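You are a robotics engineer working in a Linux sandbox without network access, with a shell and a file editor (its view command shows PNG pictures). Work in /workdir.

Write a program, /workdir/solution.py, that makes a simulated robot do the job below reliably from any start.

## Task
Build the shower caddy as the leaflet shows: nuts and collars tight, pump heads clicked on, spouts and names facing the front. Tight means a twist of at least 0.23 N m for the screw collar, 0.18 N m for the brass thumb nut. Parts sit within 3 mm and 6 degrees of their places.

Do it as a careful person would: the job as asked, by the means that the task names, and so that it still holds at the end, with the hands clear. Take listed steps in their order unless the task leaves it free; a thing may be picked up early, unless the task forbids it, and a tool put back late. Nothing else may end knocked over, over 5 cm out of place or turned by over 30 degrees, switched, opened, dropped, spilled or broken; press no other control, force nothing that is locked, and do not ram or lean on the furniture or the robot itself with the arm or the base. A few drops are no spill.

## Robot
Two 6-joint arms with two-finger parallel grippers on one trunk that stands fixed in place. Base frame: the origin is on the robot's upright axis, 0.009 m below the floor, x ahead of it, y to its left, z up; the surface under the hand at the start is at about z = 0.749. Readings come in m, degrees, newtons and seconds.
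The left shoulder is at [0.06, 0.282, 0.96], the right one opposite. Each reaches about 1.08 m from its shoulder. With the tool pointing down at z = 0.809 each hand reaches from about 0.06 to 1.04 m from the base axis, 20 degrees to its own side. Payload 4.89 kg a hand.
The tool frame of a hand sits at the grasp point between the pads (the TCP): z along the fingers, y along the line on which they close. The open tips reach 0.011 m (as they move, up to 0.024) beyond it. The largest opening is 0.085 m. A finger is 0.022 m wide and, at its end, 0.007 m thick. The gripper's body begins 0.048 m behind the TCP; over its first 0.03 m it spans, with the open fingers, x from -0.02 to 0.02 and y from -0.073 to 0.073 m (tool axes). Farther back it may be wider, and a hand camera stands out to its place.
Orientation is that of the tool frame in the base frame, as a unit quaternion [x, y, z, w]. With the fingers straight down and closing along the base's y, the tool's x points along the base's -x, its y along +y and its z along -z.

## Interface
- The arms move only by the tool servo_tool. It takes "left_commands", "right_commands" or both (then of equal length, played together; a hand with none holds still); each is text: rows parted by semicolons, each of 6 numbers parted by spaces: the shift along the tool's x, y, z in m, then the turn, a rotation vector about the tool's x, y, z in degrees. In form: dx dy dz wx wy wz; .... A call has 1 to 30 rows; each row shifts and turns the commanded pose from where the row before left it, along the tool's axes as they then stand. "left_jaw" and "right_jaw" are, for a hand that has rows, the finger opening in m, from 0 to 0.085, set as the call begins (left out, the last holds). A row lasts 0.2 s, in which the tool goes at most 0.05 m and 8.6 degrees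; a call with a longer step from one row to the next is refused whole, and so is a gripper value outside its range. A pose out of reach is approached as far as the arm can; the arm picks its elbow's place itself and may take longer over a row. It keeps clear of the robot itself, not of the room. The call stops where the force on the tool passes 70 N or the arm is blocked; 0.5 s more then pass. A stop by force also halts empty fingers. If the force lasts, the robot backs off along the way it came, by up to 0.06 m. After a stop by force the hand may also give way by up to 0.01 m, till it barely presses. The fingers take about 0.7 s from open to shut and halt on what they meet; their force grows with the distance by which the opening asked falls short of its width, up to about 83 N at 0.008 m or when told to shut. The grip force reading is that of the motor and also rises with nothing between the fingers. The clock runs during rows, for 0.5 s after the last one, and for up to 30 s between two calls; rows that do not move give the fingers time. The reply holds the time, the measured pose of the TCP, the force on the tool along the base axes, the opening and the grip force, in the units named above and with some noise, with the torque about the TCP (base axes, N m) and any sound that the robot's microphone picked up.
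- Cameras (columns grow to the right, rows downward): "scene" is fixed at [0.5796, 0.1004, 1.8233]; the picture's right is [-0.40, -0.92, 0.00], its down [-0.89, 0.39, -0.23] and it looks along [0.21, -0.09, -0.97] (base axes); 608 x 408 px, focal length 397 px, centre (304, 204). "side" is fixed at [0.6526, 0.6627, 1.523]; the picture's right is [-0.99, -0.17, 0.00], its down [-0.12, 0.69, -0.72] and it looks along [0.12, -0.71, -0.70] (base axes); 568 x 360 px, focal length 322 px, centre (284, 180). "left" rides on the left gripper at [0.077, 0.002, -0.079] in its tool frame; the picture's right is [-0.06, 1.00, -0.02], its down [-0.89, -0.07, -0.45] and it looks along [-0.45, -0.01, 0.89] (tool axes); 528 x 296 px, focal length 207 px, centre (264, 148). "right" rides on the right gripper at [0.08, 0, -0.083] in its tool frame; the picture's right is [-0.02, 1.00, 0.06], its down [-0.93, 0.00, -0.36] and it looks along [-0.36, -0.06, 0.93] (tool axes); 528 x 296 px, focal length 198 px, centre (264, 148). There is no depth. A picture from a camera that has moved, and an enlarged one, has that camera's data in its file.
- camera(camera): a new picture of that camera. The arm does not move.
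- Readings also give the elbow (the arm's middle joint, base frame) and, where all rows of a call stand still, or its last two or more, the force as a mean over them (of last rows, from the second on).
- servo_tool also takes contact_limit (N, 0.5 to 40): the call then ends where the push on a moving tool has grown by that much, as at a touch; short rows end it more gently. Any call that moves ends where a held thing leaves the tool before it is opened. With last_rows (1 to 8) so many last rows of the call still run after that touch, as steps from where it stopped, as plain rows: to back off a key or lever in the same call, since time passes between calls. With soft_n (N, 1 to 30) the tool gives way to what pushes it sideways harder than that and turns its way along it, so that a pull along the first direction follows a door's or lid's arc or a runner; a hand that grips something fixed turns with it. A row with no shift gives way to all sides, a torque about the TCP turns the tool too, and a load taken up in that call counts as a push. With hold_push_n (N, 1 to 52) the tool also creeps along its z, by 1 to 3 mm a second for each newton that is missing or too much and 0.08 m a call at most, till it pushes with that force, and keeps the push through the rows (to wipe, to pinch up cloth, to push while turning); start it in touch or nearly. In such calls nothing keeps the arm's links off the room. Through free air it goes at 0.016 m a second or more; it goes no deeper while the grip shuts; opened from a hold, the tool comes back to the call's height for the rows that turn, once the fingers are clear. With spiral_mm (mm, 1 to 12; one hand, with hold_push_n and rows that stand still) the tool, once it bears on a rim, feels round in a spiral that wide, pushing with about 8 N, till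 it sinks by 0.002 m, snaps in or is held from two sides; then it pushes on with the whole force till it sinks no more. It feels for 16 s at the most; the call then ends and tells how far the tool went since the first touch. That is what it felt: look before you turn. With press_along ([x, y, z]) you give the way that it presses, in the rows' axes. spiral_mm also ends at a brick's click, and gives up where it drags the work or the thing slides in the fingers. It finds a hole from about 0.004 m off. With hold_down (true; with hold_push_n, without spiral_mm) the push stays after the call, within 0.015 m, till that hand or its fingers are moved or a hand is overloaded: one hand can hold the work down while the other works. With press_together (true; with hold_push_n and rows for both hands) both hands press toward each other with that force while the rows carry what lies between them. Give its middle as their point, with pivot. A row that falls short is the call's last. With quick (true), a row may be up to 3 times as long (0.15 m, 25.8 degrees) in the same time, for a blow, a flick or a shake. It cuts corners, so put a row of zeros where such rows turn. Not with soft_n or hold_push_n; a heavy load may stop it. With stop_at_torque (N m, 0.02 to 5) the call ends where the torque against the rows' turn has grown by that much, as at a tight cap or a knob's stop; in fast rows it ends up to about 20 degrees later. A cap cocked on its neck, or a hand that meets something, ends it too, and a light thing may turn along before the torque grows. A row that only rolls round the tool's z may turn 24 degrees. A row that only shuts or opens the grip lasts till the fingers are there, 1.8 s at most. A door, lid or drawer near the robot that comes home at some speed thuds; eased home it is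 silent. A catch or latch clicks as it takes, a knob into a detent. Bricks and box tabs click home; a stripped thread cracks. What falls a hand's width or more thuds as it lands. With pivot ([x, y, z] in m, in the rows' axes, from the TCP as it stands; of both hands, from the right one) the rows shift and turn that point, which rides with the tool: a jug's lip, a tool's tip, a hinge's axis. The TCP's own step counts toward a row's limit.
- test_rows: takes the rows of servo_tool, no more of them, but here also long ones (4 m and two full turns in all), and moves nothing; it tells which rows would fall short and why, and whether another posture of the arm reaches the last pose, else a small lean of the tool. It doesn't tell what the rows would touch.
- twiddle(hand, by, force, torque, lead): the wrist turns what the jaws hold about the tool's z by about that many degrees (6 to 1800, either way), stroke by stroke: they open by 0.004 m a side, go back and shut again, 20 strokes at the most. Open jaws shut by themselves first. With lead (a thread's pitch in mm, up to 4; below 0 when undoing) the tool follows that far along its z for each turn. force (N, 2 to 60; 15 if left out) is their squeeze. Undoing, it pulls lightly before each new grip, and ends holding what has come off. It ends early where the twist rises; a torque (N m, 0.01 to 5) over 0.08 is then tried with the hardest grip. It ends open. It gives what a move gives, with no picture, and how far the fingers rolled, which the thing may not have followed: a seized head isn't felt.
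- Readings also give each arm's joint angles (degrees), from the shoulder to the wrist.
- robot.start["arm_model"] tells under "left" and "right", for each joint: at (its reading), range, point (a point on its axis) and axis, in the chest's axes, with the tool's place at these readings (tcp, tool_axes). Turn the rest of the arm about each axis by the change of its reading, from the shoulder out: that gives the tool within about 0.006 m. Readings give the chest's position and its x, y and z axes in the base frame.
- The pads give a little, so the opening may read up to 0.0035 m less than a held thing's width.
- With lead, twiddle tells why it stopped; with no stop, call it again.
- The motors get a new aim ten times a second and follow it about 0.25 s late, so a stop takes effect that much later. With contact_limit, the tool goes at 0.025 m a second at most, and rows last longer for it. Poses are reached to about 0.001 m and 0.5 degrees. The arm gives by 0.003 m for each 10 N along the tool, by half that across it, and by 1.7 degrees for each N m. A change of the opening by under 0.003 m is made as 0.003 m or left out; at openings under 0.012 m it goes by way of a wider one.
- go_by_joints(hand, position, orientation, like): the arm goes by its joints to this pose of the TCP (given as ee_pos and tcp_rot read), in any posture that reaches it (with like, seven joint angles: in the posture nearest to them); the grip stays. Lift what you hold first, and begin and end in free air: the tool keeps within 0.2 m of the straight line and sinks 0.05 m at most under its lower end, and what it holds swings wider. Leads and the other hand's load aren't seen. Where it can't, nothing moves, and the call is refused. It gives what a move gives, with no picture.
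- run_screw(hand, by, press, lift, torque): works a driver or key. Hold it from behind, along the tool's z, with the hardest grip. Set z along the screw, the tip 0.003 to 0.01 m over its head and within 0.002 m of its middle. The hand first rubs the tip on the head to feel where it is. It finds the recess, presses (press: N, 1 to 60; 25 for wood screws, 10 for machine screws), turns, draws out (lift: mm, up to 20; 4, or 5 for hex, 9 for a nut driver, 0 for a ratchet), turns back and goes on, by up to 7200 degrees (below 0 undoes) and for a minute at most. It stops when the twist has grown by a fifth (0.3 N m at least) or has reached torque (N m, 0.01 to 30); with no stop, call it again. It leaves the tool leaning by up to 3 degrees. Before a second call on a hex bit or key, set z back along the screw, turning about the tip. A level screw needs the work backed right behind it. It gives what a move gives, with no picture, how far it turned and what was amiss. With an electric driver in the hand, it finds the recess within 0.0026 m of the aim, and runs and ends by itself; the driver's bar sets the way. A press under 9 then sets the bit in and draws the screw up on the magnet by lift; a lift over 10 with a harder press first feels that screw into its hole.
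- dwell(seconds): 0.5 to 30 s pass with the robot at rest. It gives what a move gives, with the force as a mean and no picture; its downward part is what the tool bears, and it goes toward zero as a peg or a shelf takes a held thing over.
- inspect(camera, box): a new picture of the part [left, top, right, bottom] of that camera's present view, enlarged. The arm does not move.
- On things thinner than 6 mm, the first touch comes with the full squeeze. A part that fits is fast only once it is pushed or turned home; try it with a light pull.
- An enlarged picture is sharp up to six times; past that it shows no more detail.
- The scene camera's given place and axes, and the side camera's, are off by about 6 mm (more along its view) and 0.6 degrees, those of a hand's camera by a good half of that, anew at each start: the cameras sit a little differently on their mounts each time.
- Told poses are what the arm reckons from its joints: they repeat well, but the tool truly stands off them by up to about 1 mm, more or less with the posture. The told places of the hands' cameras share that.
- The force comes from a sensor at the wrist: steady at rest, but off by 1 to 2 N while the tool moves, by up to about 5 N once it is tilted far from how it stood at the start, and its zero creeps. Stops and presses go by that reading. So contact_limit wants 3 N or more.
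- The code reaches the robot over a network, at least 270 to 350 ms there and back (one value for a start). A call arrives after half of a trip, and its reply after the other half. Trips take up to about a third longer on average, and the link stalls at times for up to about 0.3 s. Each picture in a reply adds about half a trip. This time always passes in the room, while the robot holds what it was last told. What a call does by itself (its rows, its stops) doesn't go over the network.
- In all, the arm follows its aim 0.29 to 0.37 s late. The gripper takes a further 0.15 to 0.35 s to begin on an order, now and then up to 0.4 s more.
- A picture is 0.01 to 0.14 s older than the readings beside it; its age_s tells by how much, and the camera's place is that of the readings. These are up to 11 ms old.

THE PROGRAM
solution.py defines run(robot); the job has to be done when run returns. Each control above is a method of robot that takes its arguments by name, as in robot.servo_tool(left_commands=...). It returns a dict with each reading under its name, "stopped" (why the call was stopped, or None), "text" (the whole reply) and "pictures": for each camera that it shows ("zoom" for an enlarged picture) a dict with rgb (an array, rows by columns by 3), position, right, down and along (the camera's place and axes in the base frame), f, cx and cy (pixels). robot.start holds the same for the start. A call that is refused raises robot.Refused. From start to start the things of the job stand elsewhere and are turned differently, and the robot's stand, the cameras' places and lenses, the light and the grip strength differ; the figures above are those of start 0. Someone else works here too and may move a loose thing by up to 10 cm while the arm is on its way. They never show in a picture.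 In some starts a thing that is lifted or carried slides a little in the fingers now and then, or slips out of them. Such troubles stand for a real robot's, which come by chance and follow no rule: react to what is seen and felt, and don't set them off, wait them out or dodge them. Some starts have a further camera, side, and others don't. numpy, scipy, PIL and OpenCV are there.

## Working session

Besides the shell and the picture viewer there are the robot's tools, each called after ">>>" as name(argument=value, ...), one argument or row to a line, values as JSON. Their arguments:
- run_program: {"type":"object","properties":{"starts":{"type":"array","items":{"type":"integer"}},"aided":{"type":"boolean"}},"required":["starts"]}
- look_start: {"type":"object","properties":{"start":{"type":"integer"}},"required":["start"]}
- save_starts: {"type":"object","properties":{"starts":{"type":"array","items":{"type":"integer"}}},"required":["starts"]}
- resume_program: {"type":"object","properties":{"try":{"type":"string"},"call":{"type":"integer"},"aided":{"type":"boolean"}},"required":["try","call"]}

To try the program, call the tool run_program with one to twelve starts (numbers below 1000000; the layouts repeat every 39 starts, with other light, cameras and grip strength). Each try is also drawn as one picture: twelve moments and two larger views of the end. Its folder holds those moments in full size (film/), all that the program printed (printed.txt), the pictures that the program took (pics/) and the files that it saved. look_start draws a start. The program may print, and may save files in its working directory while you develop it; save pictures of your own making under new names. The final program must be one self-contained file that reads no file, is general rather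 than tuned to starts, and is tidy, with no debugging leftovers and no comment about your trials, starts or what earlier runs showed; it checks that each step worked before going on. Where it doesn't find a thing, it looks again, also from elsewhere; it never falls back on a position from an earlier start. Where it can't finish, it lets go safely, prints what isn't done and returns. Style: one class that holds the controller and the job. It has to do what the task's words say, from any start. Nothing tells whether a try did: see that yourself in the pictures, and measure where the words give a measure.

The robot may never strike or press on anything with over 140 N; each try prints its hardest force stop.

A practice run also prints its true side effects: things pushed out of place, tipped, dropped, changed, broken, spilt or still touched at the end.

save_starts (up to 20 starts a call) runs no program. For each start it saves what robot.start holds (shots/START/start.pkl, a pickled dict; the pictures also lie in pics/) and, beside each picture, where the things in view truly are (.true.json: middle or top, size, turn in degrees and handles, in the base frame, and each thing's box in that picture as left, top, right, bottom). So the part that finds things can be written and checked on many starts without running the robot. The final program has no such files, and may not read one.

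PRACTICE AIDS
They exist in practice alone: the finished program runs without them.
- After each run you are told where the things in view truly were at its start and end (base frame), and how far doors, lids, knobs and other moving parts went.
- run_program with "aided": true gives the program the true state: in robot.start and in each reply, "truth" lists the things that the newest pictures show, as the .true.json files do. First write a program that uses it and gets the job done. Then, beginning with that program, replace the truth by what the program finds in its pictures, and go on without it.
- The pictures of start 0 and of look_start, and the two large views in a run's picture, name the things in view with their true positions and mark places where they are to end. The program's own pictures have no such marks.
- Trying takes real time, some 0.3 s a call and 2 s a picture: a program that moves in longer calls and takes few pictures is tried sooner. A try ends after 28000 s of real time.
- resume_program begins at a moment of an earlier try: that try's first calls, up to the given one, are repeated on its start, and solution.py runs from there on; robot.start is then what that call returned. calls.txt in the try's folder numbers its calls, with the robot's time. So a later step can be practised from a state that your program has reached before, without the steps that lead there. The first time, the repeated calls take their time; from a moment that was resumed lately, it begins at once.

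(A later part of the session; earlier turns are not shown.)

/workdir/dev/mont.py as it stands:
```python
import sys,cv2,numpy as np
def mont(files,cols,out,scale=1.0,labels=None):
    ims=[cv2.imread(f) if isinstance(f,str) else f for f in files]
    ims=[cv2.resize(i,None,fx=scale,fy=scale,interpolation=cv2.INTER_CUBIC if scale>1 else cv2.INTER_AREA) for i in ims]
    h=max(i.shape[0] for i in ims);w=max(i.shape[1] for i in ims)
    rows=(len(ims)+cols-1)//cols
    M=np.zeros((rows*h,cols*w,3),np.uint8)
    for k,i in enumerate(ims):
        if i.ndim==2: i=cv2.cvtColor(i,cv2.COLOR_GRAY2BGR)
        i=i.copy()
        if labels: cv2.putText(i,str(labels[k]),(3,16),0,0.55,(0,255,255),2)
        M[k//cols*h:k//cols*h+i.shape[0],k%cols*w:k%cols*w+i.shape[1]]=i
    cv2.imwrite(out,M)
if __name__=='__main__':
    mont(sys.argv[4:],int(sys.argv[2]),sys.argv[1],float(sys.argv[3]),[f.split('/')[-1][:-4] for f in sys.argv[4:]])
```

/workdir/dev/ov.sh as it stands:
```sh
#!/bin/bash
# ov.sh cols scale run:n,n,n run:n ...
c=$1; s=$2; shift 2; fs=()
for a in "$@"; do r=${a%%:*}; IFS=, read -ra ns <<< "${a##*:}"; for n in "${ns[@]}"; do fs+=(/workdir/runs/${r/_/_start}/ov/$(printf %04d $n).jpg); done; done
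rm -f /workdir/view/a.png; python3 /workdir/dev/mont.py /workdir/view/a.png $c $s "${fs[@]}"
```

```bash
cd /workdir/dev; cat lg.sh; grep -n -E 'STEP nut' ../runs/047_start201/log.txt | cut -c1-80; ./lg.sh 047_201 140 324 150 | grep -E 'SEEK|SCREW|fit|stop_|!!!' | cut -c1-140 | awk 'NR<14 || NR%4==0 || /fit|!!!/'; echo; ./lg.sh 047_201 325 374 140 | grep -E 'SCREW|fit|stop_'
```

```text
#!/bin/bash
# lg.sh 016_4 from to : log lines of these calls
awk -v a=$2 -v b=$3 '{n=substr($2,2)+0} n>=a && n<=b' /workdir/runs/${1/_/_start}/log.txt | sed 's/^ *[0-9.]* //; s/stopped in row/ST/; s/(\(left\|right\) hand): the \(force on the tool changed\|torque grew\).*//; s/   \. / /; s/  */ /g; s/\[ /[/g' | cut -c1-${4:-170}
275: 425.3 #227 == STEP nut None [-126.   28.  118.] real 732 cpu 59
389: 829.3 #358 == STEP nut None [-126.   28.  118.] real 1500 cpu 67
413: 886.6 #380 == STEP nut None [126.  28. 118.] real 1582 cpu 69
#163 SEEK False [-0.5 0.3 13.5] [-0.2 -0.1 0.3]
#167 fit base light 0.60 [873.9 -59.6 743.1] h-91.9 t0.1 moved [-4. 0.7 0.3] [0. -0. -2.1] [167, 165]
#200 SEEK False [-0. -0.3 11.6] [0.1 0. -0.1]
#204 fit base light 0.47 [883. -58.8 742.5] h-94.4 t0.1 moved [9.1 0.8 -0.6] [-0. -0. -2.4] [204, 202]
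#222 SEEK True [0.2 0.9 -0.3] [-0.6 -0.1 -0.4]
#227 fit plate light 0.81 [911.2 -59.5 846.7] h-93.8 t0.1 moved [0.7 1.5 -0.3] [0. -0. 0.6] [225, 227]
#232 fit nut brass 0.87 [794.3 401.1 743.9] h0.5 t0.0 moved [-0.1 -0.2 0.9] [-0. 0. 0.1] [232, 230]
#239 fit plate light 0.71 [910.5 -57.3 848.4] h-93.7 t0.1 moved [-0.7 2.2 1.6] [0. -0. 0.] [239, 237]
#248 SEEK True [1.1 -1.2 0.4] [-0.2 0. -0. ]
#253 fit nut brass 0.84 [920.2 65.8 860.4] h-93.9 t0.1 moved [1.6 -0.8 0. ] [0. 0. -0.2] [251, 253]
#253 SCREW left tilt -30 arc 140
#257 fit nut brass 0.77 [919.8 65.5 860.7] h-93.8 t0.1 moved [-0.5 -0.4 0.2] [-0. -0. 0.2] [257, 255]
#260 l 19 stop_=0.3 left_=0.021 [920.1 73.5 888.8] F [-4. 0.8 2.6] T -0.02 0.31 -0.07 gap 24.5 36 e25 s-87
#266 l 19 stop_=0.3 left_=0.0213 [919.2 73.3 887.1] F [-2.9 -1.2 1.2] T -0.07 0.19 -0.04 gap 24.5 27 e25 s-88
#274 l 19 stop_=0.3 left_=0.0215 [919.8 73.9 884.9] F [1.4 3.6 2.4] T -0.05 0.18 0.04 gap 23.5 25 e25 s-87
#282 l 19 stop_=0.3 left_=0.0212 [920.1 77.8 883.4] F [0.2 6.6 0.7] T -0.02 -0.04 0.01 gap 24.5 34 e25 s-88
#290 l 19 stop_=0.3 left_=0.0213 [921.8 82. 881.7] F [3.6 8.5 -0.2] T -0.05 0.09 0.04 gap 24.0 26 e24 s-88
#298 l 19 stop_=0.3 left_=0.0211 [921.2 86.5 881.3] F [5.7 11.6 -0.3] T 0.11 0.11 0.09 gap 23.5 24 e26 s-87
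#306 l 19 stop_=0.3 left_=0.0215 [923.4 87.7 880.6] F [4.2 13.4 -0.3] T 0.04 0.09 0.08 gap 24.0 25 e27 s-88
#314 l 19 stop_=0.3 left_=0.0214 [922.3 84.6 880.9] F [1.7 11.6 -1.2] T 0.1 0.1 -0.02 gap 24.0 23 e25 s-88
#322 fit nut brass 0.17 [920.3 68.7 854.8] h-94.0 t0.1 moved [0.5 3.3 0.3] [-0. 0. -0.2] [320, 322]
#324 !!! screw RuntimeError('the nut does not get tight')

#358 SCREW left tilt -30 arc 140
#362 fit nut brass 0.77 [920.3 68.5 854.9] h-94.6 t0.1 moved [-2.3 -0.9 0.1] [0. 0. 0.1] [362, 360]
#365 l 19 stop_=0.3 left_=0.021 [919.9 76.2 882.8] F [2.7 0.9 1.2] T 0.0 0.14 0.04 gap 23.5 33 e26 s-88
#367 l 19 stop_=0.3 left_=0.0215 [919.7 75.2 881.5] F [1.8 0.9 -0.1] T -0.07 0.07 -0.29 gap 23.5 28 e29 s-87 ST 19 
#369 l 19 stop_=0.3 left_=0.0215 [912.6 65.3 881.8] F [-0.2 0.4 0.2] T 0.03 0.08 -0.15 gap 23.5 24 e45 s43 ST 5 
```

```bash
cd /workdir/dev; grep -E '#(66[0-6]|70[0-9]) ' ../runs/047_start201/log.txt | grep -E 'fit|EXAM|left_=|right=' | cut -c1-150|head -6; echo; grep -E '#(40[1-7]|44[0-9]) ' ../runs/047_start204/log.txt | grep -E 'fit|EXAM|left_=|right=' | cut -c1-150 | head -6
```

```text
1554.3 #660   . r 2 right=0.0377 [704.2 159.8 813.2] F [-0.3 -0.8 -0.1] T 0.14 -0.03 0.05 gap 36.7 0 e66 s11
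1556.6 #663 fit head dark 0.41 [686.2 217.9 744.1] h-78.4 t0.0 moved [-0.5 -1.4  0.8] [0.  0.  0.6] [663, 661]
1563.2 #666   . r 1 right=0.0172 [679.6 214.7 774.7] F [-1.  -1.   0.1] T 0.18 -0.12 0.04 gap 16.8 1 e60 s15
1625.3 #701   . l 23 left_=0.085 [743.1 245.1 838.3] F [-0.1  0.1  0. ] T -0.01 -0.01 0.01 gap 85.2 0 e93 s4
1627.6 #704 EXAM head [756.3 187.9 742.2] h-72.8 t0.8 -> head 0.90 [756.  187.9 744.3] h-73.4 t1.0 [704, 702]
1646.8 #706   . r 30 right=0.0377 [777.1 132.7 851.7] F [-0.2 -0.6 -0.3] T 0.12 -0.03 0.03 gap 37.7 0 e56 s1

 977.5 #401   . r 19 right=0.0455 [ 642.9 -303.3  801.5] F [-0.5  0.4  0.6] T -0.07 -0.04 -0.01 gap 46.0 0 e114 s-2
 979.8 #404 fit collar dark 0.44 [ 647.4 -243.6  734.3] h0.5 t0.0 moved [-0.   0.1 -0.2] [ 0. -0.  0.] [404, 402]
 986.1 #407   . r 1 right=0.0238 [ 643.9 -244.   761.1] F [-0.5  0.4  0.2] T -0.07 -0.06 0.0 gap 24.0 0 e112 s4
1034.3 #442   . r 24 right=0.085 [ 696.7 -236.2  818.2] F [-0.5  0.3  0.2] T -0.07 -0.04 0.01 gap 85.1 0 e102 s5
1036.6 #445 EXAM collar [ 692.8 -173.6  734.1] h0.2 t1.0 -> collar 0.88 [ 693.1 -173.3  733.8] h0.2 t0.2 [445, 443]
1044.1 #446   . r 12 right=0.0455 [ 700.4 -233.3  800.8] F [-0.5  0.3 -0.1] T -0.06 -0.06 -0.01 gap 45.1 0 e102 s-6
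```

```bash
cd /workdir/dev; ./lg.sh 047_201 108 150 135 | cut -c1-125 | head -60
```

```text
#108 l 5 conta=6 [656. 430.2 872.1] F [2.8 -0.1 -0.4] T -0.04 0.23 -0.01 gap 37.7 0 e132 s-17
#108 feel False [-0.1 0.3 0.5]
#109 l 1 left_=0.0189 [655.9 430.2 872. ] F [2.5 -0.4 -0.1] T -0.01 0.23 0.01 gap 21.6 25 e132 s-17
#110 l 24 [892.7 -128.9 901.1] F [2.3 -0.4 -0.7] T 0.0 0.18 0.03 gap 21.6 25 e38 s22
#111 grip bottle 0.77 foot [0. -0.3 -0.1] [-0.1 -0. -0.2]
#111 fit base light 0.71 [876.9 -59.3 743.9] h-90.1 t0.1 moved [0.1 -0.4 -0.1] [0. 0. 0.3] [111]
#112 l 1 [895.3 -127.6 893.1] F [2.2 -0.2 -0.4] T -0.01 0.2 0.02 gap 21.6 25 e37 s22
#113 l 9 conta=4 [894.6 -127.8 887.4] F [1.1 -0.5 -1.3] T -0.01 0.38 0.07 gap 21.6 26 e37 s22 ST 6 
#113 feel True [-0.4 0.6 10.9]
#114 l 6 conta=8 [894.8 -127.9 879. ] F [2. 0.2 2.8] T 0.0 0.2 0.02 gap 21.6 26 e37 s22
#114 feel False [0.2 -0.1 2.5]
#114 SEEK True [0.2 0.4 1.5] [-0. -0.2 0.1]
#115 l 1 left_=0.0306 [894.9 -127.7 877. ] F [2.5 0. -0.8] T -0.06 0.17 -0.01 gap 30.7 0 e37 s22
#116 l 3 [895.2 -127.8 916.8] F [2.7 -0.1 -1.2] T -0.04 0.15 -0.03 gap 30.7 0 e36 s22
#118 l 4 [895.8 -68.3 917.1] F [2.2 -0.3 -0.9] T -0.02 0.11 0.01 gap 30.7 0 e50 s19
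#119 fit bottle pink 0.77 [903.6 -127.8 751.2] h-91.4 t0.0 moved [-0.8 0.6 1.4] [-0.1 0. -1.2] [117, 119]
#119 == STEP plate None [0. 28. 106.] real 400 cpu 53
#119 HOVER plate light [750.2 -32.2 755.4] h86.5 t0.0 right tilt 30 closing 90 90 at [0. 0. 3.5] cost 23
#120 l 28 [420.1 599.8 1098.7] F [0.2 -0.1 0.1] T 0.03 0.01 0.01 gap 30.7 0 e109 s-46
#121 r 23 right=0.0554 [690. -25.3 915.8] F [0.9 -1.4 -0.6] T 0.17 0.14 -0.07 gap 55.2 0 e50 s-53
#123 r 4 [750.6 -28.8 916. ] F [0.5 -1.4 -0.4] T 0.15 0.09 -0.05 gap 55.2 0 e33 s-55
#124 fit plate light 0.92 [750.7 -32.8 754.8] h86.5 t0.0 moved [0.6 -0.6 -0.6] [-0. -0. -0.] [124, 122]
#125 r 6 [749.8 -29.8 801.1] F [1.2 -2. 0.1] T 0.29 0.17 -0.09 gap 55.2 0 e42 s-56
#126 r 6 conta=6 [750.7 -29.2 780.4] F [0.5 -1.6 -0.1] T 0.23 0.08 -0.03 gap 55.2 0 e43 s-56
#126 feel False [-0.2 0.3 -0.1]
#127 fit plate light 0.87 [750.3 -32.7 754.8] h86.5 t0.0 moved [-0.4 0.1 -0. ] [0. -0. -0.] [127]
#128 r 1 right=0.0338 [751.1 -28.8 781. ] F [0.2 -2.3 3. ] T 0.3 0.05 -0.09 gap 41.3 91 e42 s-56
#129 r 29 [845. -63.6 907.5] F [-1. 0.9 -2.2] T -0.09 -0.13 -0.05 gap 41.3 90 e55 s98
#131 r 4 [904.2 -63.6 907.9] F [-1.1 0.8 -1.8] T -0.1 -0.13 -0.05 gap 41.3 90 e34 s98
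#132 grip plate 0.81 foot [0.1 -0.1 0.2] [0. -0.1 -0.1]
#132 fit base light 0.64 [877.8 -60.2 742.8] h-89.8 t0.1 moved [0.9 -0.9 -1.1] [0. 0. 0.3] [132, 130]
#133 r 1 [905.6 -64.8 899.6] F [-1.1 1.1 -1.7] T -0.15 -0.13 -0.04 gap 41.3 90 e35 s98
#134 r 14 conta=4 [905.9 -64.4 885.7] F [-0.7 0.5 1.1] T -0.07 -0.12 0.0 gap 41.3 90 e35 s98 ST 10 
#134 feel True [0.3 -0. 13. ]
#135 r 7 conta=8 [905.9 -64.5 885.7] F [-0.9 1.2 1.2] T -0.23 -0.11 -0.05 gap 41.3 90 e35 s98 ST 5 
#135 feel True [0. -0.1 13. ]
#136 r 2 [905.1 -63.8 887.5] F [-0.8 0.6 -1.7] T -0.06 -0.1 -0.02 gap 41.3 91 e36 s98
#137 r 8 conta=4 [905.1 -63.5 885.3] F [-1.2 0.7 0.8] T -0.11 -0.15 -0.05 gap 41.3 91 e36 s98 ST 4 
#137 feel True [-0.2 0.7 12.6]
#138 r 7 conta=8 [905. -63.6 885.3] F [-0.9 0.9 0.6] T -0.05 -0.15 -0.05 gap 41.3 90 e36 s98 ST 5 
#138 feel True [-0.1 -0.1 12.6]
#139 r 2 [904.9 -64.9 887.1] F [-0.9 0.9 -1.4] T -0.14 -0.09 -0.02 gap 41.3 90 e36 s98
#140 r 8 conta=4 [905. -65. 885.7] F [-1.2 0.7 0.8] T -0.07 -0.14 -0.07 gap 41.3 90 e36 s98 ST 4 
#140 feel True [-0.1 -0.4 13. ]
#141 r 7 conta=8 [904.9 -65. 885.7] F [-1.1 1.2 1.5] T -0.12 -0.12 -0.06 gap 41.3 90 e36 s98 ST 5 
#141 feel True [-0.1 0. 13. ]
#142 r 2 [906.2 -63.7 887.9] F [-1.5 0.1 -2.2] T -0.01 -0.11 0.03 gap 41.3 90 e34 s98
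#143 r 8 conta=4 [906.1 -63.6 885.5] F [-1.7 0.4 0.2] T -0.04 -0.14 -0.05 gap 41.3 91 e35 s98 ST 4 
#143 feel True [0.3 0.3 12.8]
#144 r 7 conta=8 [906. -63.6 885.5] F [-1. 0.8 0.9] T -0.06 -0.15 -0.05 gap 41.3 90 e36 s98 ST 5 
#144 feel True [-0.1 0. 12.8]
#145 r 2 [905.8 -64.4 887.5] F [-1.6 0.2 -1.5] T -0.06 -0.21 -0.09 gap 41.3 90 e35 s98
#146 r 8 conta=4 [905.4 -64.3 885.8] F [-0.9 0.8 0.7] T -0.03 -0.11 -0.04 gap 41.3 90 e35 s98 ST 4 
#146 feel True [0.1 -0.1 13.1]
#147 r 7 conta=8 [905.4 -64.3 885.8] F [-1.3 0.9 1.1] T -0.09 -0.15 -0.06 gap 41.3 90 e35 s98 ST 5 
#147 feel True [0. 0. 13.1]
#148 r 2 [905.5 -64.3 887.1] F [-0.8 1. -1.5] T -0.13 -0.11 -0.03 gap 41.3 90 e35 s98
#149 r 8 conta=4 [905.7 -64.2 885.6] F [-1.1 1. 0.5] T -0.08 -0.13 -0.04 gap 41.3 90 e35 s98 ST 4 
#149 feel True [-0.1 -0. 12.9]
#150 r 7 conta=8 [905.6 -64.2 885.6] F [-1.2 1.2 0.8] T -0.09 -0.1 -0.04 gap 41.3 90 e36 s98 ST 5 
```

```bash
cd /workdir/dev; cat > t48.py <<'E'
import re,glob,sys,collections
name=sys.argv[1]; H=collections.Counter()
for d in sorted(glob.glob('/workdir/runs/0[2-9]*_start*/log.txt')):
    if int(d.split('/')[-2][:3])<25: continue
    t=open(d).read()
    for m in re.finditer(r'(?s) grip %s ((?:(?! grip ).)*?)SEEK (\w+)'%name,t):
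        z=[round(float(x)) for x in re.findall(r'feel True \[.* (\S+) ?\]',m[1].replace('. ]','.0]'))]; n=len(re.findall(r'   \. . 2 \[',m[1])); H[n]+=1
        if n>=int(sys.argv[2]): print(d.split('/')[-2],m[2],z)
print(sorted(H.items()))
E
python3 t48.py plate 3; ./lg.sh 047_201 160 224 135 | grep -E 'conta=8|fit|grip|SEEK' | cut -c1-110
```

```text
034_start101 False [27, 15, 15, 15, 15, 15, 15, 16, 16, 15, 15, 16, 15, 15, 15, 15, 15, 15, 15, 15, 15]
047_start201 False [13, 13, 13, 13, 13, 13, 13, 13, 13, 13, 13, 13, 13, 13, 13, 13, 13, 13, 13, 12]
047_start201 False [24, 24, 24, 16, 16, 16, 16, 16, 16, 16, 14, 12, 12, 12, 12, 12, 12, 12, 12, 12, 12, 12]
047_start201 True [23, 15, 15, 12, 12, 12, 12, 12, 12, 12, 12]
[(0, 64), (1, 1), (5, 1), (10, 3)]
#162 r 7 conta=8 [904.9 -64.1 885.1] F [-2.1 0.3 0.2] T -0.08 -0.07 -0.12 gap 41.3 90 e36 s98 ST 5 
#163 SEEK False [-0.5 0.3 13.5] [-0.2 -0.1 0.3]
#167 grip plate 0.73 foot [-0.2 -0.1 -0. ] [0.4 -0.5 -0.7]
#167 fit base light 0.60 [873.9 -59.6 743.1] h-91.9 t0.1 moved [-4. 0.7 0.3] [0. -0. -2.1] [167, 165]
#170 r 12 conta=8 [903.6 -65.1 897. ] F [-1.2 0.7 1. ] T 0.06 -0.13 -0.07 gap 41.3 90 e40 s102 ST 5 
#173 r 12 conta=8 [901.6 -64.1 888.8] F [-0.3 0.7 1.3] T -0.24 -0.18 -0.01 gap 41.3 90 e40 s101 ST 8 
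#174 r 8 conta=8 [901.5 -64.4 888.5] F [-0.6 1.4 2.6] T -0.34 -0.16 0.04 gap 41.3 90 e40 s101 ST 5 
#177 r 9 conta=8 [901. -64.7 888.7] F [-0.7 0.8 1.2] T -0.06 -0.24 -0.03 gap 41.3 90 e41 s101 ST 5 
#180 r 9 conta=8 [901. -64.8 888.7] F [-1.6 1.7 1.5] T -0.12 -0.1 0.26 gap 41.3 90 e40 s101 ST 5 
#183 r 9 conta=8 [901.6 -65.1 886.9] F [-1.9 1.2 -2. ] T -0.14 -0.19 -0.05 gap 41.3 90 e40 s101 ST 5 
#184 r 7 conta=8 [901.1 -65.1 885.5] F [-2.4 1.2 0.7] T -0.11 -0.09 0.17 gap 41.3 90 e40 s101 ST 5 
#187 r 7 conta=8 [902.3 -64.9 885.4] F [-4.2 1. -0.3] T -0.17 0.0 0.3 gap 41.3 90 e40 s100 ST 5 
#190 r 7 conta=8 [901.2 -64.5 885.5] F [-1.7 1.2 0.3] T -0.08 -0.07 0.18 gap 41.3 90 e40 s101 ST 5 
#193 r 7 conta=8 [902.1 -64.9 885.5] F [-4.7 1.3 0.2] T -0.11 -0.06 0.28 gap 41.3 90 e40 s101 ST 5 
#196 r 7 conta=8 [901. -64.8 885.5] F [-4.8 1.1 0.9] T -0.14 -0.07 0.23 gap 41.3 90 e41 s101 ST 4 
#199 r 7 conta=8 [901.9 -64.7 885.5] F [-5.3 0.5 1.2] T -0.07 -0.02 0.48 gap 41.3 91 e40 s101 ST 5 
#200 SEEK False [-0. -0.3 11.6] [0.1 0. -0.1]
#204 grip plate 0.78 foot [-0.2 0.1 -0. ] [-0.2 -0.5 0.3]
#204 fit base light 0.47 [883. -58.8 742.5] h-94.4 t0.1 moved [9.1 0.8 -0.6] [-0. -0. -2.4] [204, 202]
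#207 r 12 conta=8 [913. -66. 887.9] F [-1.1 -0.1 1.9] T 0.24 -0.07 0.0 gap 41.5 91 e40 s105 ST 9 
#208 r 8 conta=8 [912.5 -66. 887.7] F [-1.6 0.6 3.1] T -0.14 -0.12 -0.06 gap 41.5 91 e40 s105 ST 5 
#211 r 7 conta=8 [910. -64.8 884.9] F [-1.1 0.8 0.7] T -0.09 -0.15 -0.03 gap 41.5 92 e38 s103 ST 5 
#214 r 7 conta=8 [910.8 -65.2 884.5] F [-0.8 1.6 1.1] T -0.12 -0.16 -0.08 gap 41.5 90 e39 s104 ST 5 
#217 r 6 conta=8 [910.6 -65.7 884.3] F [-0.5 1. 0.8] T -0.17 -0.1 -0.14 gap 41.5 91 e38 s103 ST 5 
#220 r 7 conta=8 [909.5 -65.5 885. ] F [-1.2 0.3 1. ] T -0.02 -0.17 -0.09 gap 41.5 90 e39 s103 ST 5 
#222 SEEK True [0.2 0.9 -0.3] [-0.6 -0.1 -0.4]
```

```bash
cd /workdir/dev; python3 t48.py plate 0 | awk '{$1="";$2=""; print}' | sort | uniq -c | sort -rn | head -20; ./ov.sh 3 0.65 047_201:130,132,165,167,202,204
```

```text
     49   []
      4   [1]
      3   [4]
      3   [2]
      3   [0]
      1   [27, 15, 15, 15, 15, 15, 15, 16, 16, 15, 15, 16, 15, 15, 15, 15, 15, 15, 15, 15, 15]
      1   [24]
      1   [24, 24, 24, 16, 16, 16, 16, 16, 16, 16, 14, 12, 12, 12, 12, 12, 12, 12, 12, 12, 12, 12]
      1   [24, 24, 23]
      1   [23, 15, 15, 12, 12, 12, 12, 12, 12, 12, 12]
      1   [13, 13, 13, 13, 13, 13, 13, 13, 13, 13, 13, 13, 13, 13, 13, 13, 13, 13, 13, 12]
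      1   [10]
      1   (1, 1), (5, 1), (10, 3)]
```

View /workdir/view/a.png

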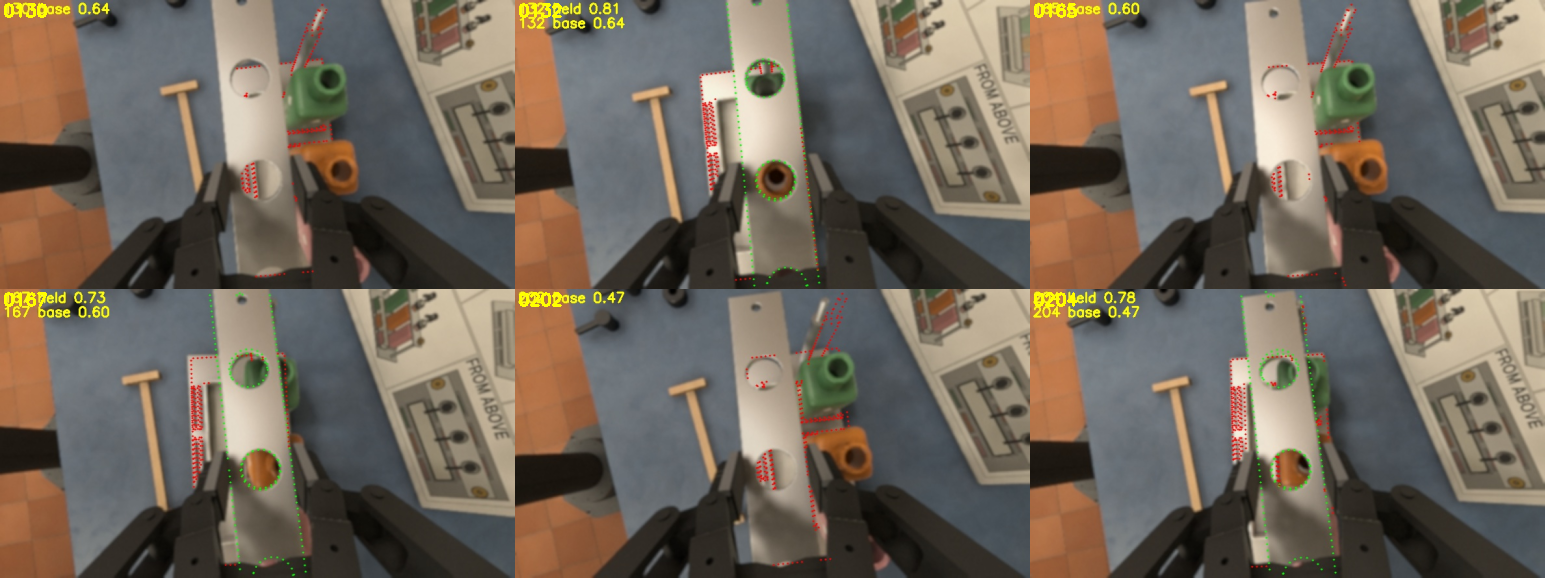

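```bash
cd /workdir/dev; ./lg.sh 047_201 163 169 135 | cut -c1-120;  ./lg.sh 047_201 200 206 135 | cut -c1-120; grep -n -A12 'grip plate' ../runs/034_start101/log.txt | cut -c1-150 | head -12
```

```text
#163 r 2 [905. -64. 887.2] F [-0.8 0.4 -2.2] T -0.05 -0.19 -0.16 gap 41.3 90 e35 s97
#163 SEEK False [-0.5 0.3 13.5] [-0.2 -0.1 0.3]
#164 r 7 [845.7 -64.9 906.9] F [-0.8 0.4 -1.5] T -0.05 -0.09 -0.03 gap 41.3 90 e55 s98
#166 r 4 [902.5 -65.5 907.6] F [-8.9 -1.1 0.1] T -0.07 0.06 0.86 gap 41.3 90 e33 s96
#167 grip plate 0.73 foot [-0.2 -0.1 -0. ] [0.4 -0.5 -0.7]
#167 fit base light 0.60 [873.9 -59.6 743.1] h-91.9 t0.1 moved [-4. 0.7 0.3] [0. -0. -2.1] [167, 165]
#168 r 1 [903.7 -64.4 900.9] F [-0.8 0.3 -1.7] T 0.0 -0.1 -0.02 gap 41.3 90 e40 s103
#169 r 14 conta=4 [903.6 -64.9 897. ] F [-1. 1.2 1.5] T -0.19 -0.08 -0.01 gap 41.3 90 e40 s102 ST 5 
#169 feel True [2.2 -0.1 24. ]
#200 r 2 [901.4 -65.1 885.6] F [-6.4 2.4 -1.9] T 0.03 0.1 0.71 gap 41.3 90 e40 s101
#200 SEEK False [-0. -0.3 11.6] [0.1 0. -0.1]
#201 r 7 [843.5 -60.6 908.5] F [-0.8 0.5 -1.3] T -0.09 -0.1 -0.03 gap 41.3 91 e59 s104
#203 r 4 [898.3 -65.6 907.1] F [-8.7 -0.7 -1.3] T -0.05 0.19 0.98 gap 41.3 90 e38 s99
#204 grip plate 0.78 foot [-0.2 0.1 -0. ] [-0.2 -0.5 0.3]
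#204 fit base light 0.47 [883. -58.8 742.5] h-94.4 t0.1 moved [9.1 0.8 -0.6] [-0. -0. -2.4] [204, 202]
#205 r 3 [910.9 -65.3 902.4] F [-8.4 -0.6 2.3] T 0.23 0.08 1.01 gap 41.5 91 e38 s103
#206 r 15 conta=4 [912.9 -65.6 895.9] F [-1. 1.9 -2.3] T 0.11 -0.16 -0.07 gap 41.5 91 e40 s106 ST 5 
#206 feel True [2.8 -0.4 23.4]
354: 576.9 #307 grip plate 0.92 foot [ 0.2 -0.1  0.3] [ 0.1  0.2 -0. ]
355- 576.9 #307 fit base light 0.71 [ 930.2 -122.2  739.9] h-88.8 t0.1 moved [ 1.6  0.7 -0.4] [-0.  -0.   0.4] [307, 305]
356- 579.9 #308   . r 1 [ 960.1 -130.5  904.1] F [-0.2  2.5 -2.1] T -0.24 0.06 0.01 gap 44.4 42 e18 s85
357- 581.7 #309   . r 15 conta=4 [ 960.  -131.   902.3] F [-0.1  1.6 -1. ] T -0.12 0.07 -0.01 gap 44.4 42 e18 s85 stopped in row 4 (right hand): the f
358- 581.7 #309 feel True [-0.1 -0.4 27.3]
359- 584.7 #310   . r 14 conta=8 [ 959.8 -130.8  890.2] F [-1.1  2.4  0.7] T -0.09 0.02 -0.08 gap 44.4 42 e20 s85 stopped in row 10 (right hand): the 
360- 584.7 #310 feel True [-0.2  0.2 15.2]
361- 586.6 #311   . r 8 conta=8 [ 959.8 -130.8  890.2] F [-0.3  2.7 -0.1] T -0.09 0.03 -0.06 gap 44.4 41 e20 s85 stopped in row 5 (right hand): the fo
362- 586.6 #311 feel True [ 0.   0.  15.2]
363- 588.1 #312   . r 2 [ 960.7 -130.8  891.9] F [-0.9  2.2 -3. ] T -0.1 0.0 -0.05 gap 44.4 41 e18 s85
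364- 589.9 #313   . r 9 conta=4 [ 960.5 -130.6  890.4] F [-0.5  2.3  0.2] T -0.1 0.07 0.07 gap 44.4 42 e19 s85 stopped in row 4 (right hand): the forc
365- 589.9 #313 feel True [-0.1 -0.  15.4]
```

```bash
cd /workdir; ls; wc -l src/*.py
```

```text
__pycache__
dev
pics
runs
shots
solution.py
src
start0
view
   208 src/a_geometry.py
   117 src/b_parts.py
   271 src/c_vision.py
   183 src/d_plan.py
   581 src/e_look.py
   505 src/f_move.py
   252 src/g_job.py
  2117 total
```

```bash
cd /workdir; cat src/g_job.py
```

```text
    # ------------------------------------------------------------ bringing the base within reach

    def awkwardness(self, poses):
        """How hard it is to build on the base in each of these poses, or to turn it round first."""
        points = apply(poses, self.scale * np.array([(0, 0, 0), *((x, ROW, 0) for x in COLUMNS)]))[..., :2]
        left, right = (np.maximum(length(points - (60, 420 * side)) - 880, 0) for side in HANDS.values())
        askew = abs(wrap(heading(poses) + 90))
        building = (0.4 * left + 0.6 * right)[..., 1:].mean(-1) + np.maximum(askew - 15, 0) / 2
        turning = 300 + 8 * np.maximum(np.minimum(left, right)[..., 0] - 16, 0)
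        return np.where(askew > 45, turning, building)

    def distance_from_caddy(self, poses, thing):
        """How far a thing lies from the built caddy in each of these poses."""
        points = apply(inverse(poses) @ thing.pose, skin(thing.shape, 40))
        return distance(self.new_thing("caddy").shape, points).min(-1)

    def base_goals(self):
        """Some poses that it is worth moving the base to, the best first."""
        base, movable = self.base, [thing for thing in self.things if thing.name in self.MOVABLE]
        headings = np.r_[-125:-54:7, heading(base.pose) + np.arange(-14, 15, 7)]
        x, y, turn = (grid.ravel() for grid in np.meshgrid(range(660, 1000, 8), range(-220, 261, 20), headings))
        goals = frame(np.c_[x, y, 0 * x + self.table], np.outer(turn, Z))
        chart, sole = self.charts(base, *movable)[20], underside(base.shape[:1])
        for points in (sole[::9], sole):
            borne = np.all(self.floor[cells(apply(goals, 0.7 * points))] > self.table - 1, axis=-1)
            goals = goals[borne & (headroom(chart, apply(goals, points)) > -1)]
        lifted = headroom(self.floor, apply((goals + base.pose) / 2, sole)) < -1
        at_edge = self.floor[cells(apply(goals, 1.8 * sole))].min(-1) < self.table - 1
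        effort = 0.1 * length((goals - base.pose)[:, :2, 3]) + 30 * lifted
        effort += 20 * sum(self.distance_from_caddy(goals, thing) < 20 for thing in movable)
        gains = self.awkwardness(base.pose) - self.awkwardness(goals) - effort
        goals = goals[gains > 12][np.argsort((30 * at_edge - gains)[gains > 12])]
        return goals[np.unique(np.geomspace(1, len(goals), 80).astype(int) - 1)] if len(goals) else []

    def in_the_way(self, caddy):
        """The parts that a planned caddy would cover or keep the hands from."""
        gaps = [(thing, self.distance_from_caddy(caddy.pose, thing)) for thing in self.others(self.base)]
        return [thing for thing, gap in gaps if gap < 15 or gap < 90 and thing.kind.grips and not self.options(
            thing, thing.pose, self.charts(self.base, thing, planned=[caddy]), self.APPROACH + 4)]

    def base_plans(self, goal, charts):
        """Plans that bring the base to a pose: both hands at its posts or, to turn it round, one at its middle."""
        picks, places = (self.options(self.base, pose, charts, self.APPROACH) for pose in (self.base.pose, goal))
        middle, *posts = self.base.kind.grips
        if length(turn_between(self.base.pose, goal)) > 70:
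            return [pair(such(picks, lambda grasp: grasp.hold is middle and abs(grasp.tilt) < 12), places)]
        posts.sort(key=lambda post: -apply(goal, post.point)[1])
        return [pair({key: pick for key, pick in picks.items() if key[0] == hand and pick[1].hold is post}, places)
                for hand, post in zip(HANDS, posts)]

    def base_move(self):
        """The best move of the base that can be made: where to, with what out of the way, how and how high."""
        caddy, charts = self.new_thing("caddy"), self.charts(self.base)
        for caddy.pose in self.base_goals():
            way = np.array(straight(self.base.pose, caddy.pose, 5, 2))
            hurdle = -headroom(charts[2], apply(way, underside(self.base.shape[:1]))).min()
            in_the_way = self.in_the_way(caddy)
            if all(thing.name in self.MOVABLE for thing in in_the_way):
                plans = self.base_plans(caddy.pose, charts)
                if all(plans) and (hurdle < 40 or len(plans) == 1):
                    return Record(caddy=caddy, in_the_way=in_the_way, plans=plans, lift=(hurdle + 25) * (hurdle > 2))
        return None

    def set_aside(self, thing, *planned):
        picks = self.picks(thing)
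        stop, plan = self.stopover(thing, picks, picks, planned)
        self.reach_for(thing, plan)
        self.take(thing, plan)
        self.put_down(stop)

    def haul(self, goal, plans, lift):
        """Slides or carries the base to a pose with a hand at each post."""
        base, holds, width = self.base, {plan.hand: plan.pick.pose for plan in plans}, plans[0].pick.width

        def ways(poses):
            return {hand: np.array(poses) @ holds[hand] for hand in HANDS}

        above = moved(base.pose, 55 * Z)
        self.lead_both({hand: self.path(hand, above @ holds[hand], 85) for hand in HANDS}, width + 2 * self.APPROACH)
        self.fit([self.close_up(hand, self.visible(base), 17) for hand in HANDS], base, 14)
        aligned = moved(base.pose, 52 * Z)
        if self.lead_both(ways(straight(above, aligned) + straight(aligned, base.pose, 4)), contact_limit=8):
            raise RuntimeError("the fingers met something beside the posts")
        self.play({hand: [STILL] for hand in HANDS}, 0)
        if any(abs(self.gap(hand) - width + 1) > 3.5 for hand in HANDS):
            raise RuntimeError("the posts are not between the fingers")
        holds = {hand: inverse(base.pose) @ self.tool(hand) for hand in HANDS}
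        goal = moved(goal, (base.pose - goal)[2, 3] * Z)
        start, end = moved(base.pose, (lift + 2) * Z), moved(goal, (lift + 2) * Z)
        try:
            self.lead_both(ways(straight(base.pose, start, 6) + straight(start, end, 10, 2)))
        finally:
            heights = {hand: (self.tool(hand) - goal @ holds[hand])[2, 3] for hand in HANDS}
            self.lead_both({hand: straight(self.tool(hand), moved(self.tool(hand), -min(heights.values()) * Z), 4)
                            for hand in HANDS})
        base.pose = goal
        self.play({hand: [STILL] for hand in HANDS}, width + 2 * self.APPROACH)
        self.lead_both(ways(straight(goal, moved(goal, 55 * Z), 20)))

    def turn_round(self, goal, plan):
        """Lifts the base by its middle, turns it where nothing tall is near, and sets it down in a pose."""
        self.reach_for(self.base, plan)
        self.take(self.base, plan)
        tall = relief(self.floor, self.others(self.base)) > self.table + 45
        spots = frame(np.mgrid[-200:101:20, -100:101:20, :1].reshape(3, -1).T + goal[:3, 3])
        room = np.minimum(CELL * ndimage.distance_transform_edt(~tall)[cells(spots[:, :3, 3])], self.base.radius + 20)
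        spot = spots[np.argmax(room - 0.1 * length((spots - goal)[:, :3, 3]))]
        for pose in (spot @ about(Z, heading(self.base.pose)), spot @ about(Z, heading(goal)), goal):
            self.carry(moved(pose, 60 * Z))
        self.steer(plan.hand, moved(goal, 15 * Z) @ inverse(self.held.offset))
        self.feel(plan.hand, moved(goal, -10 * Z) @ inverse(self.held.offset), 25, 4)
        self.base.pose = goal
        self.let_go(plan.hand, 30)

    def bring_base(self):
        """Moves the base until it faces the robot and both hands can work on it."""
        for _ in range(7):
            move = self.base_move()
            if not move:
                return
            for thing in move.in_the_way:
                self.set_aside(thing, move.caddy)
            if move.in_the_way:
                continue
            if len(move.plans) == 1:
                self.turn_round(move.caddy.pose, *move.plans)
            else:
                self.haul(move.caddy.pose, move.plans, move.lift)
            self.follow_caddy(move.plans[0].hand, self.base.pose[:3, 3])

    # ------------------------------------------------------------ the steps

    def seated(self, step):
        return next((thing for thing in self.things if thing.seat is step), None)

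    def left_to_do(self):
        return [step for step in self.steps if not self.seated(step) or step.sink and not self.seated(step).fast]

    def parts_for(self, step):
        """The loose parts that would do for a step, from left to right."""
        loose = sorted((thing for thing in self.known(step.name, step.colour) if not thing.seat),
                       key=lambda thing: -thing.pose[1, 3])
        if not loose:
            raise RuntimeError(f"no {step.name} is to be seen")
        return loose

    def make_room(self, thing):
        """Sets aside a loose part that keeps the hands from a thing."""
        loose = [other for other in self.others(thing) if other.name in self.MOVABLE and not other.seat]
        near = sorted(loose, key=lambda other: length((other.pose - thing.pose)[:2, 3]))[:4]
        for group in (group for count in (1, 2, 4) for group in itertools.combinations(near, count)):
            for other in group if self.picks(thing, *group) else ():
                if self.picks(other):
                    berth = self.new_thing("caddy")
                    berth.pose = frame((*apply(thing.pose, thing.middle)[:2], self.table))
                    return self.set_aside(other, berth)
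        self.lose(thing, thing.pose)
        raise RuntimeError(f"no hand can get at the {thing.name}")

    def deliver(self, step):
        """Takes a loose part to its seat, by way of the table where one grip will not do."""
        ways = []
        for rank, thing in enumerate(self.parts_for(step)):
            picks, places = self.picks(thing), self.options(thing, self.seat(step), self.charts(thing), self.RELEASE)
            if thing.name in ("bottle", "head", "name"):
                places = such(places, lambda grasp: grasp.hold.width == thing.kind.grips[0].width)
            if thing.name == "tray":
                places = such(places, lambda grasp: grasp.closing % 180)
            if thing.name == "name":
                # The camera has to see the plate's face, and best from well above.
                places = such(places, lambda grasp: abs(unit(apply(grasp.pose, CAMERA))[1]) > 0.38)
                places = such(places, lambda grasp: unit(apply(grasp.pose, CAMERA))[2] > 0.48) or places
            plan = pair(picks, places)
            cost = (plan.cost + 15 * rank if plan else 1000) - 1000 * thing.astray if picks else 2000
            ways.append((cost, thing, plan, picks, places))
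        _, thing, plan, picks, places = min(ways, key=lambda way: way[0])
        for other in (other for other in self.others(thing) if other.astray):
            if distance(thing.shape, apply(inverse(self.seat(step)) @ other.pose, skin(other.shape, 8))).min() < 0:
                return self.set_aside(other)
        if not picks:
            return self.make_room(thing)
        if thing.name == "name" and not thing.checked:
            return self.read_name(thing)
        stop, plan = (None, plan) if plan else self.stopover(thing, picks, places)
        self.reach_for(thing, plan)
        self.take(thing, plan)
        if stop is None:
            self.insert(step)
        else:
            self.put_down(stop)

    def ready(self, step):
        """Whether a step's part is in its seat or a hand can get at it."""
        return bool(self.seated(step)) or any(not thing.seat and self.picks(thing)
                                              for thing in self.known(step.name, step.colour))

    def install(self):
        """Does the step that is due: of like steps, the first that is ready."""
        left = self.left_to_do()
        step = max((step for step in left if step.name == left[0].name), key=self.ready)
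        for _ in range(7):
            if not self.seated(step):
                self.deliver(step)
        thing = self.seated(step)
        if not thing:
            raise RuntimeError(f"the {step.name} does not get to its seat")
        if step.pitch:
            self.screw(thing)
        elif step.sink and not thing.fast:
            self.click_on(thing)

    def persist(self, action):
        """Does something; after a mishap it frees the hands, looks again and tries anew. Returns whether it is done."""
        for attempt in range(self.TRIES):
            try:
                if attempt:
                    self.free_hands()
                if attempt and self.base:
                    self.review()
                action()
                return True
            except (RuntimeError, ValueError, cv2.error, self.robot.Refused) as mishap:
                print(f"Mishap: {mishap}")
        return False

    def free_hands(self):
        """Puts back what a hand still holds and lifts the hands clear."""
        if self.held and self.held.origin is not None:
            origin, self.held.origin = self.held.origin, None
            self.put_down(origin)
        self.held = None
        for hand in HANDS:
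            if self.tool(hand)[2, 3] < self.table + 260:
                self.let_go(hand, 30)

    def withdraw(self):
        self.free_hands()
        self.station_both(*self.PARK)

    def build(self):
        if self.persist(self.first_look) and self.persist(self.bring_base):
            for _ in range(2 * len(self.steps)):
                if not self.left_to_do() or not self.persist(self.install):
                    break
        self.persist(self.withdraw)
        left = [" ".join(filter(None, (step.colour, step.name))) for step in self.left_to_do()]
        print("Not done: " + ", ".join(left) if left else "The caddy is built.")


def run(robot):
    CaddyBuilder(robot).build()
```

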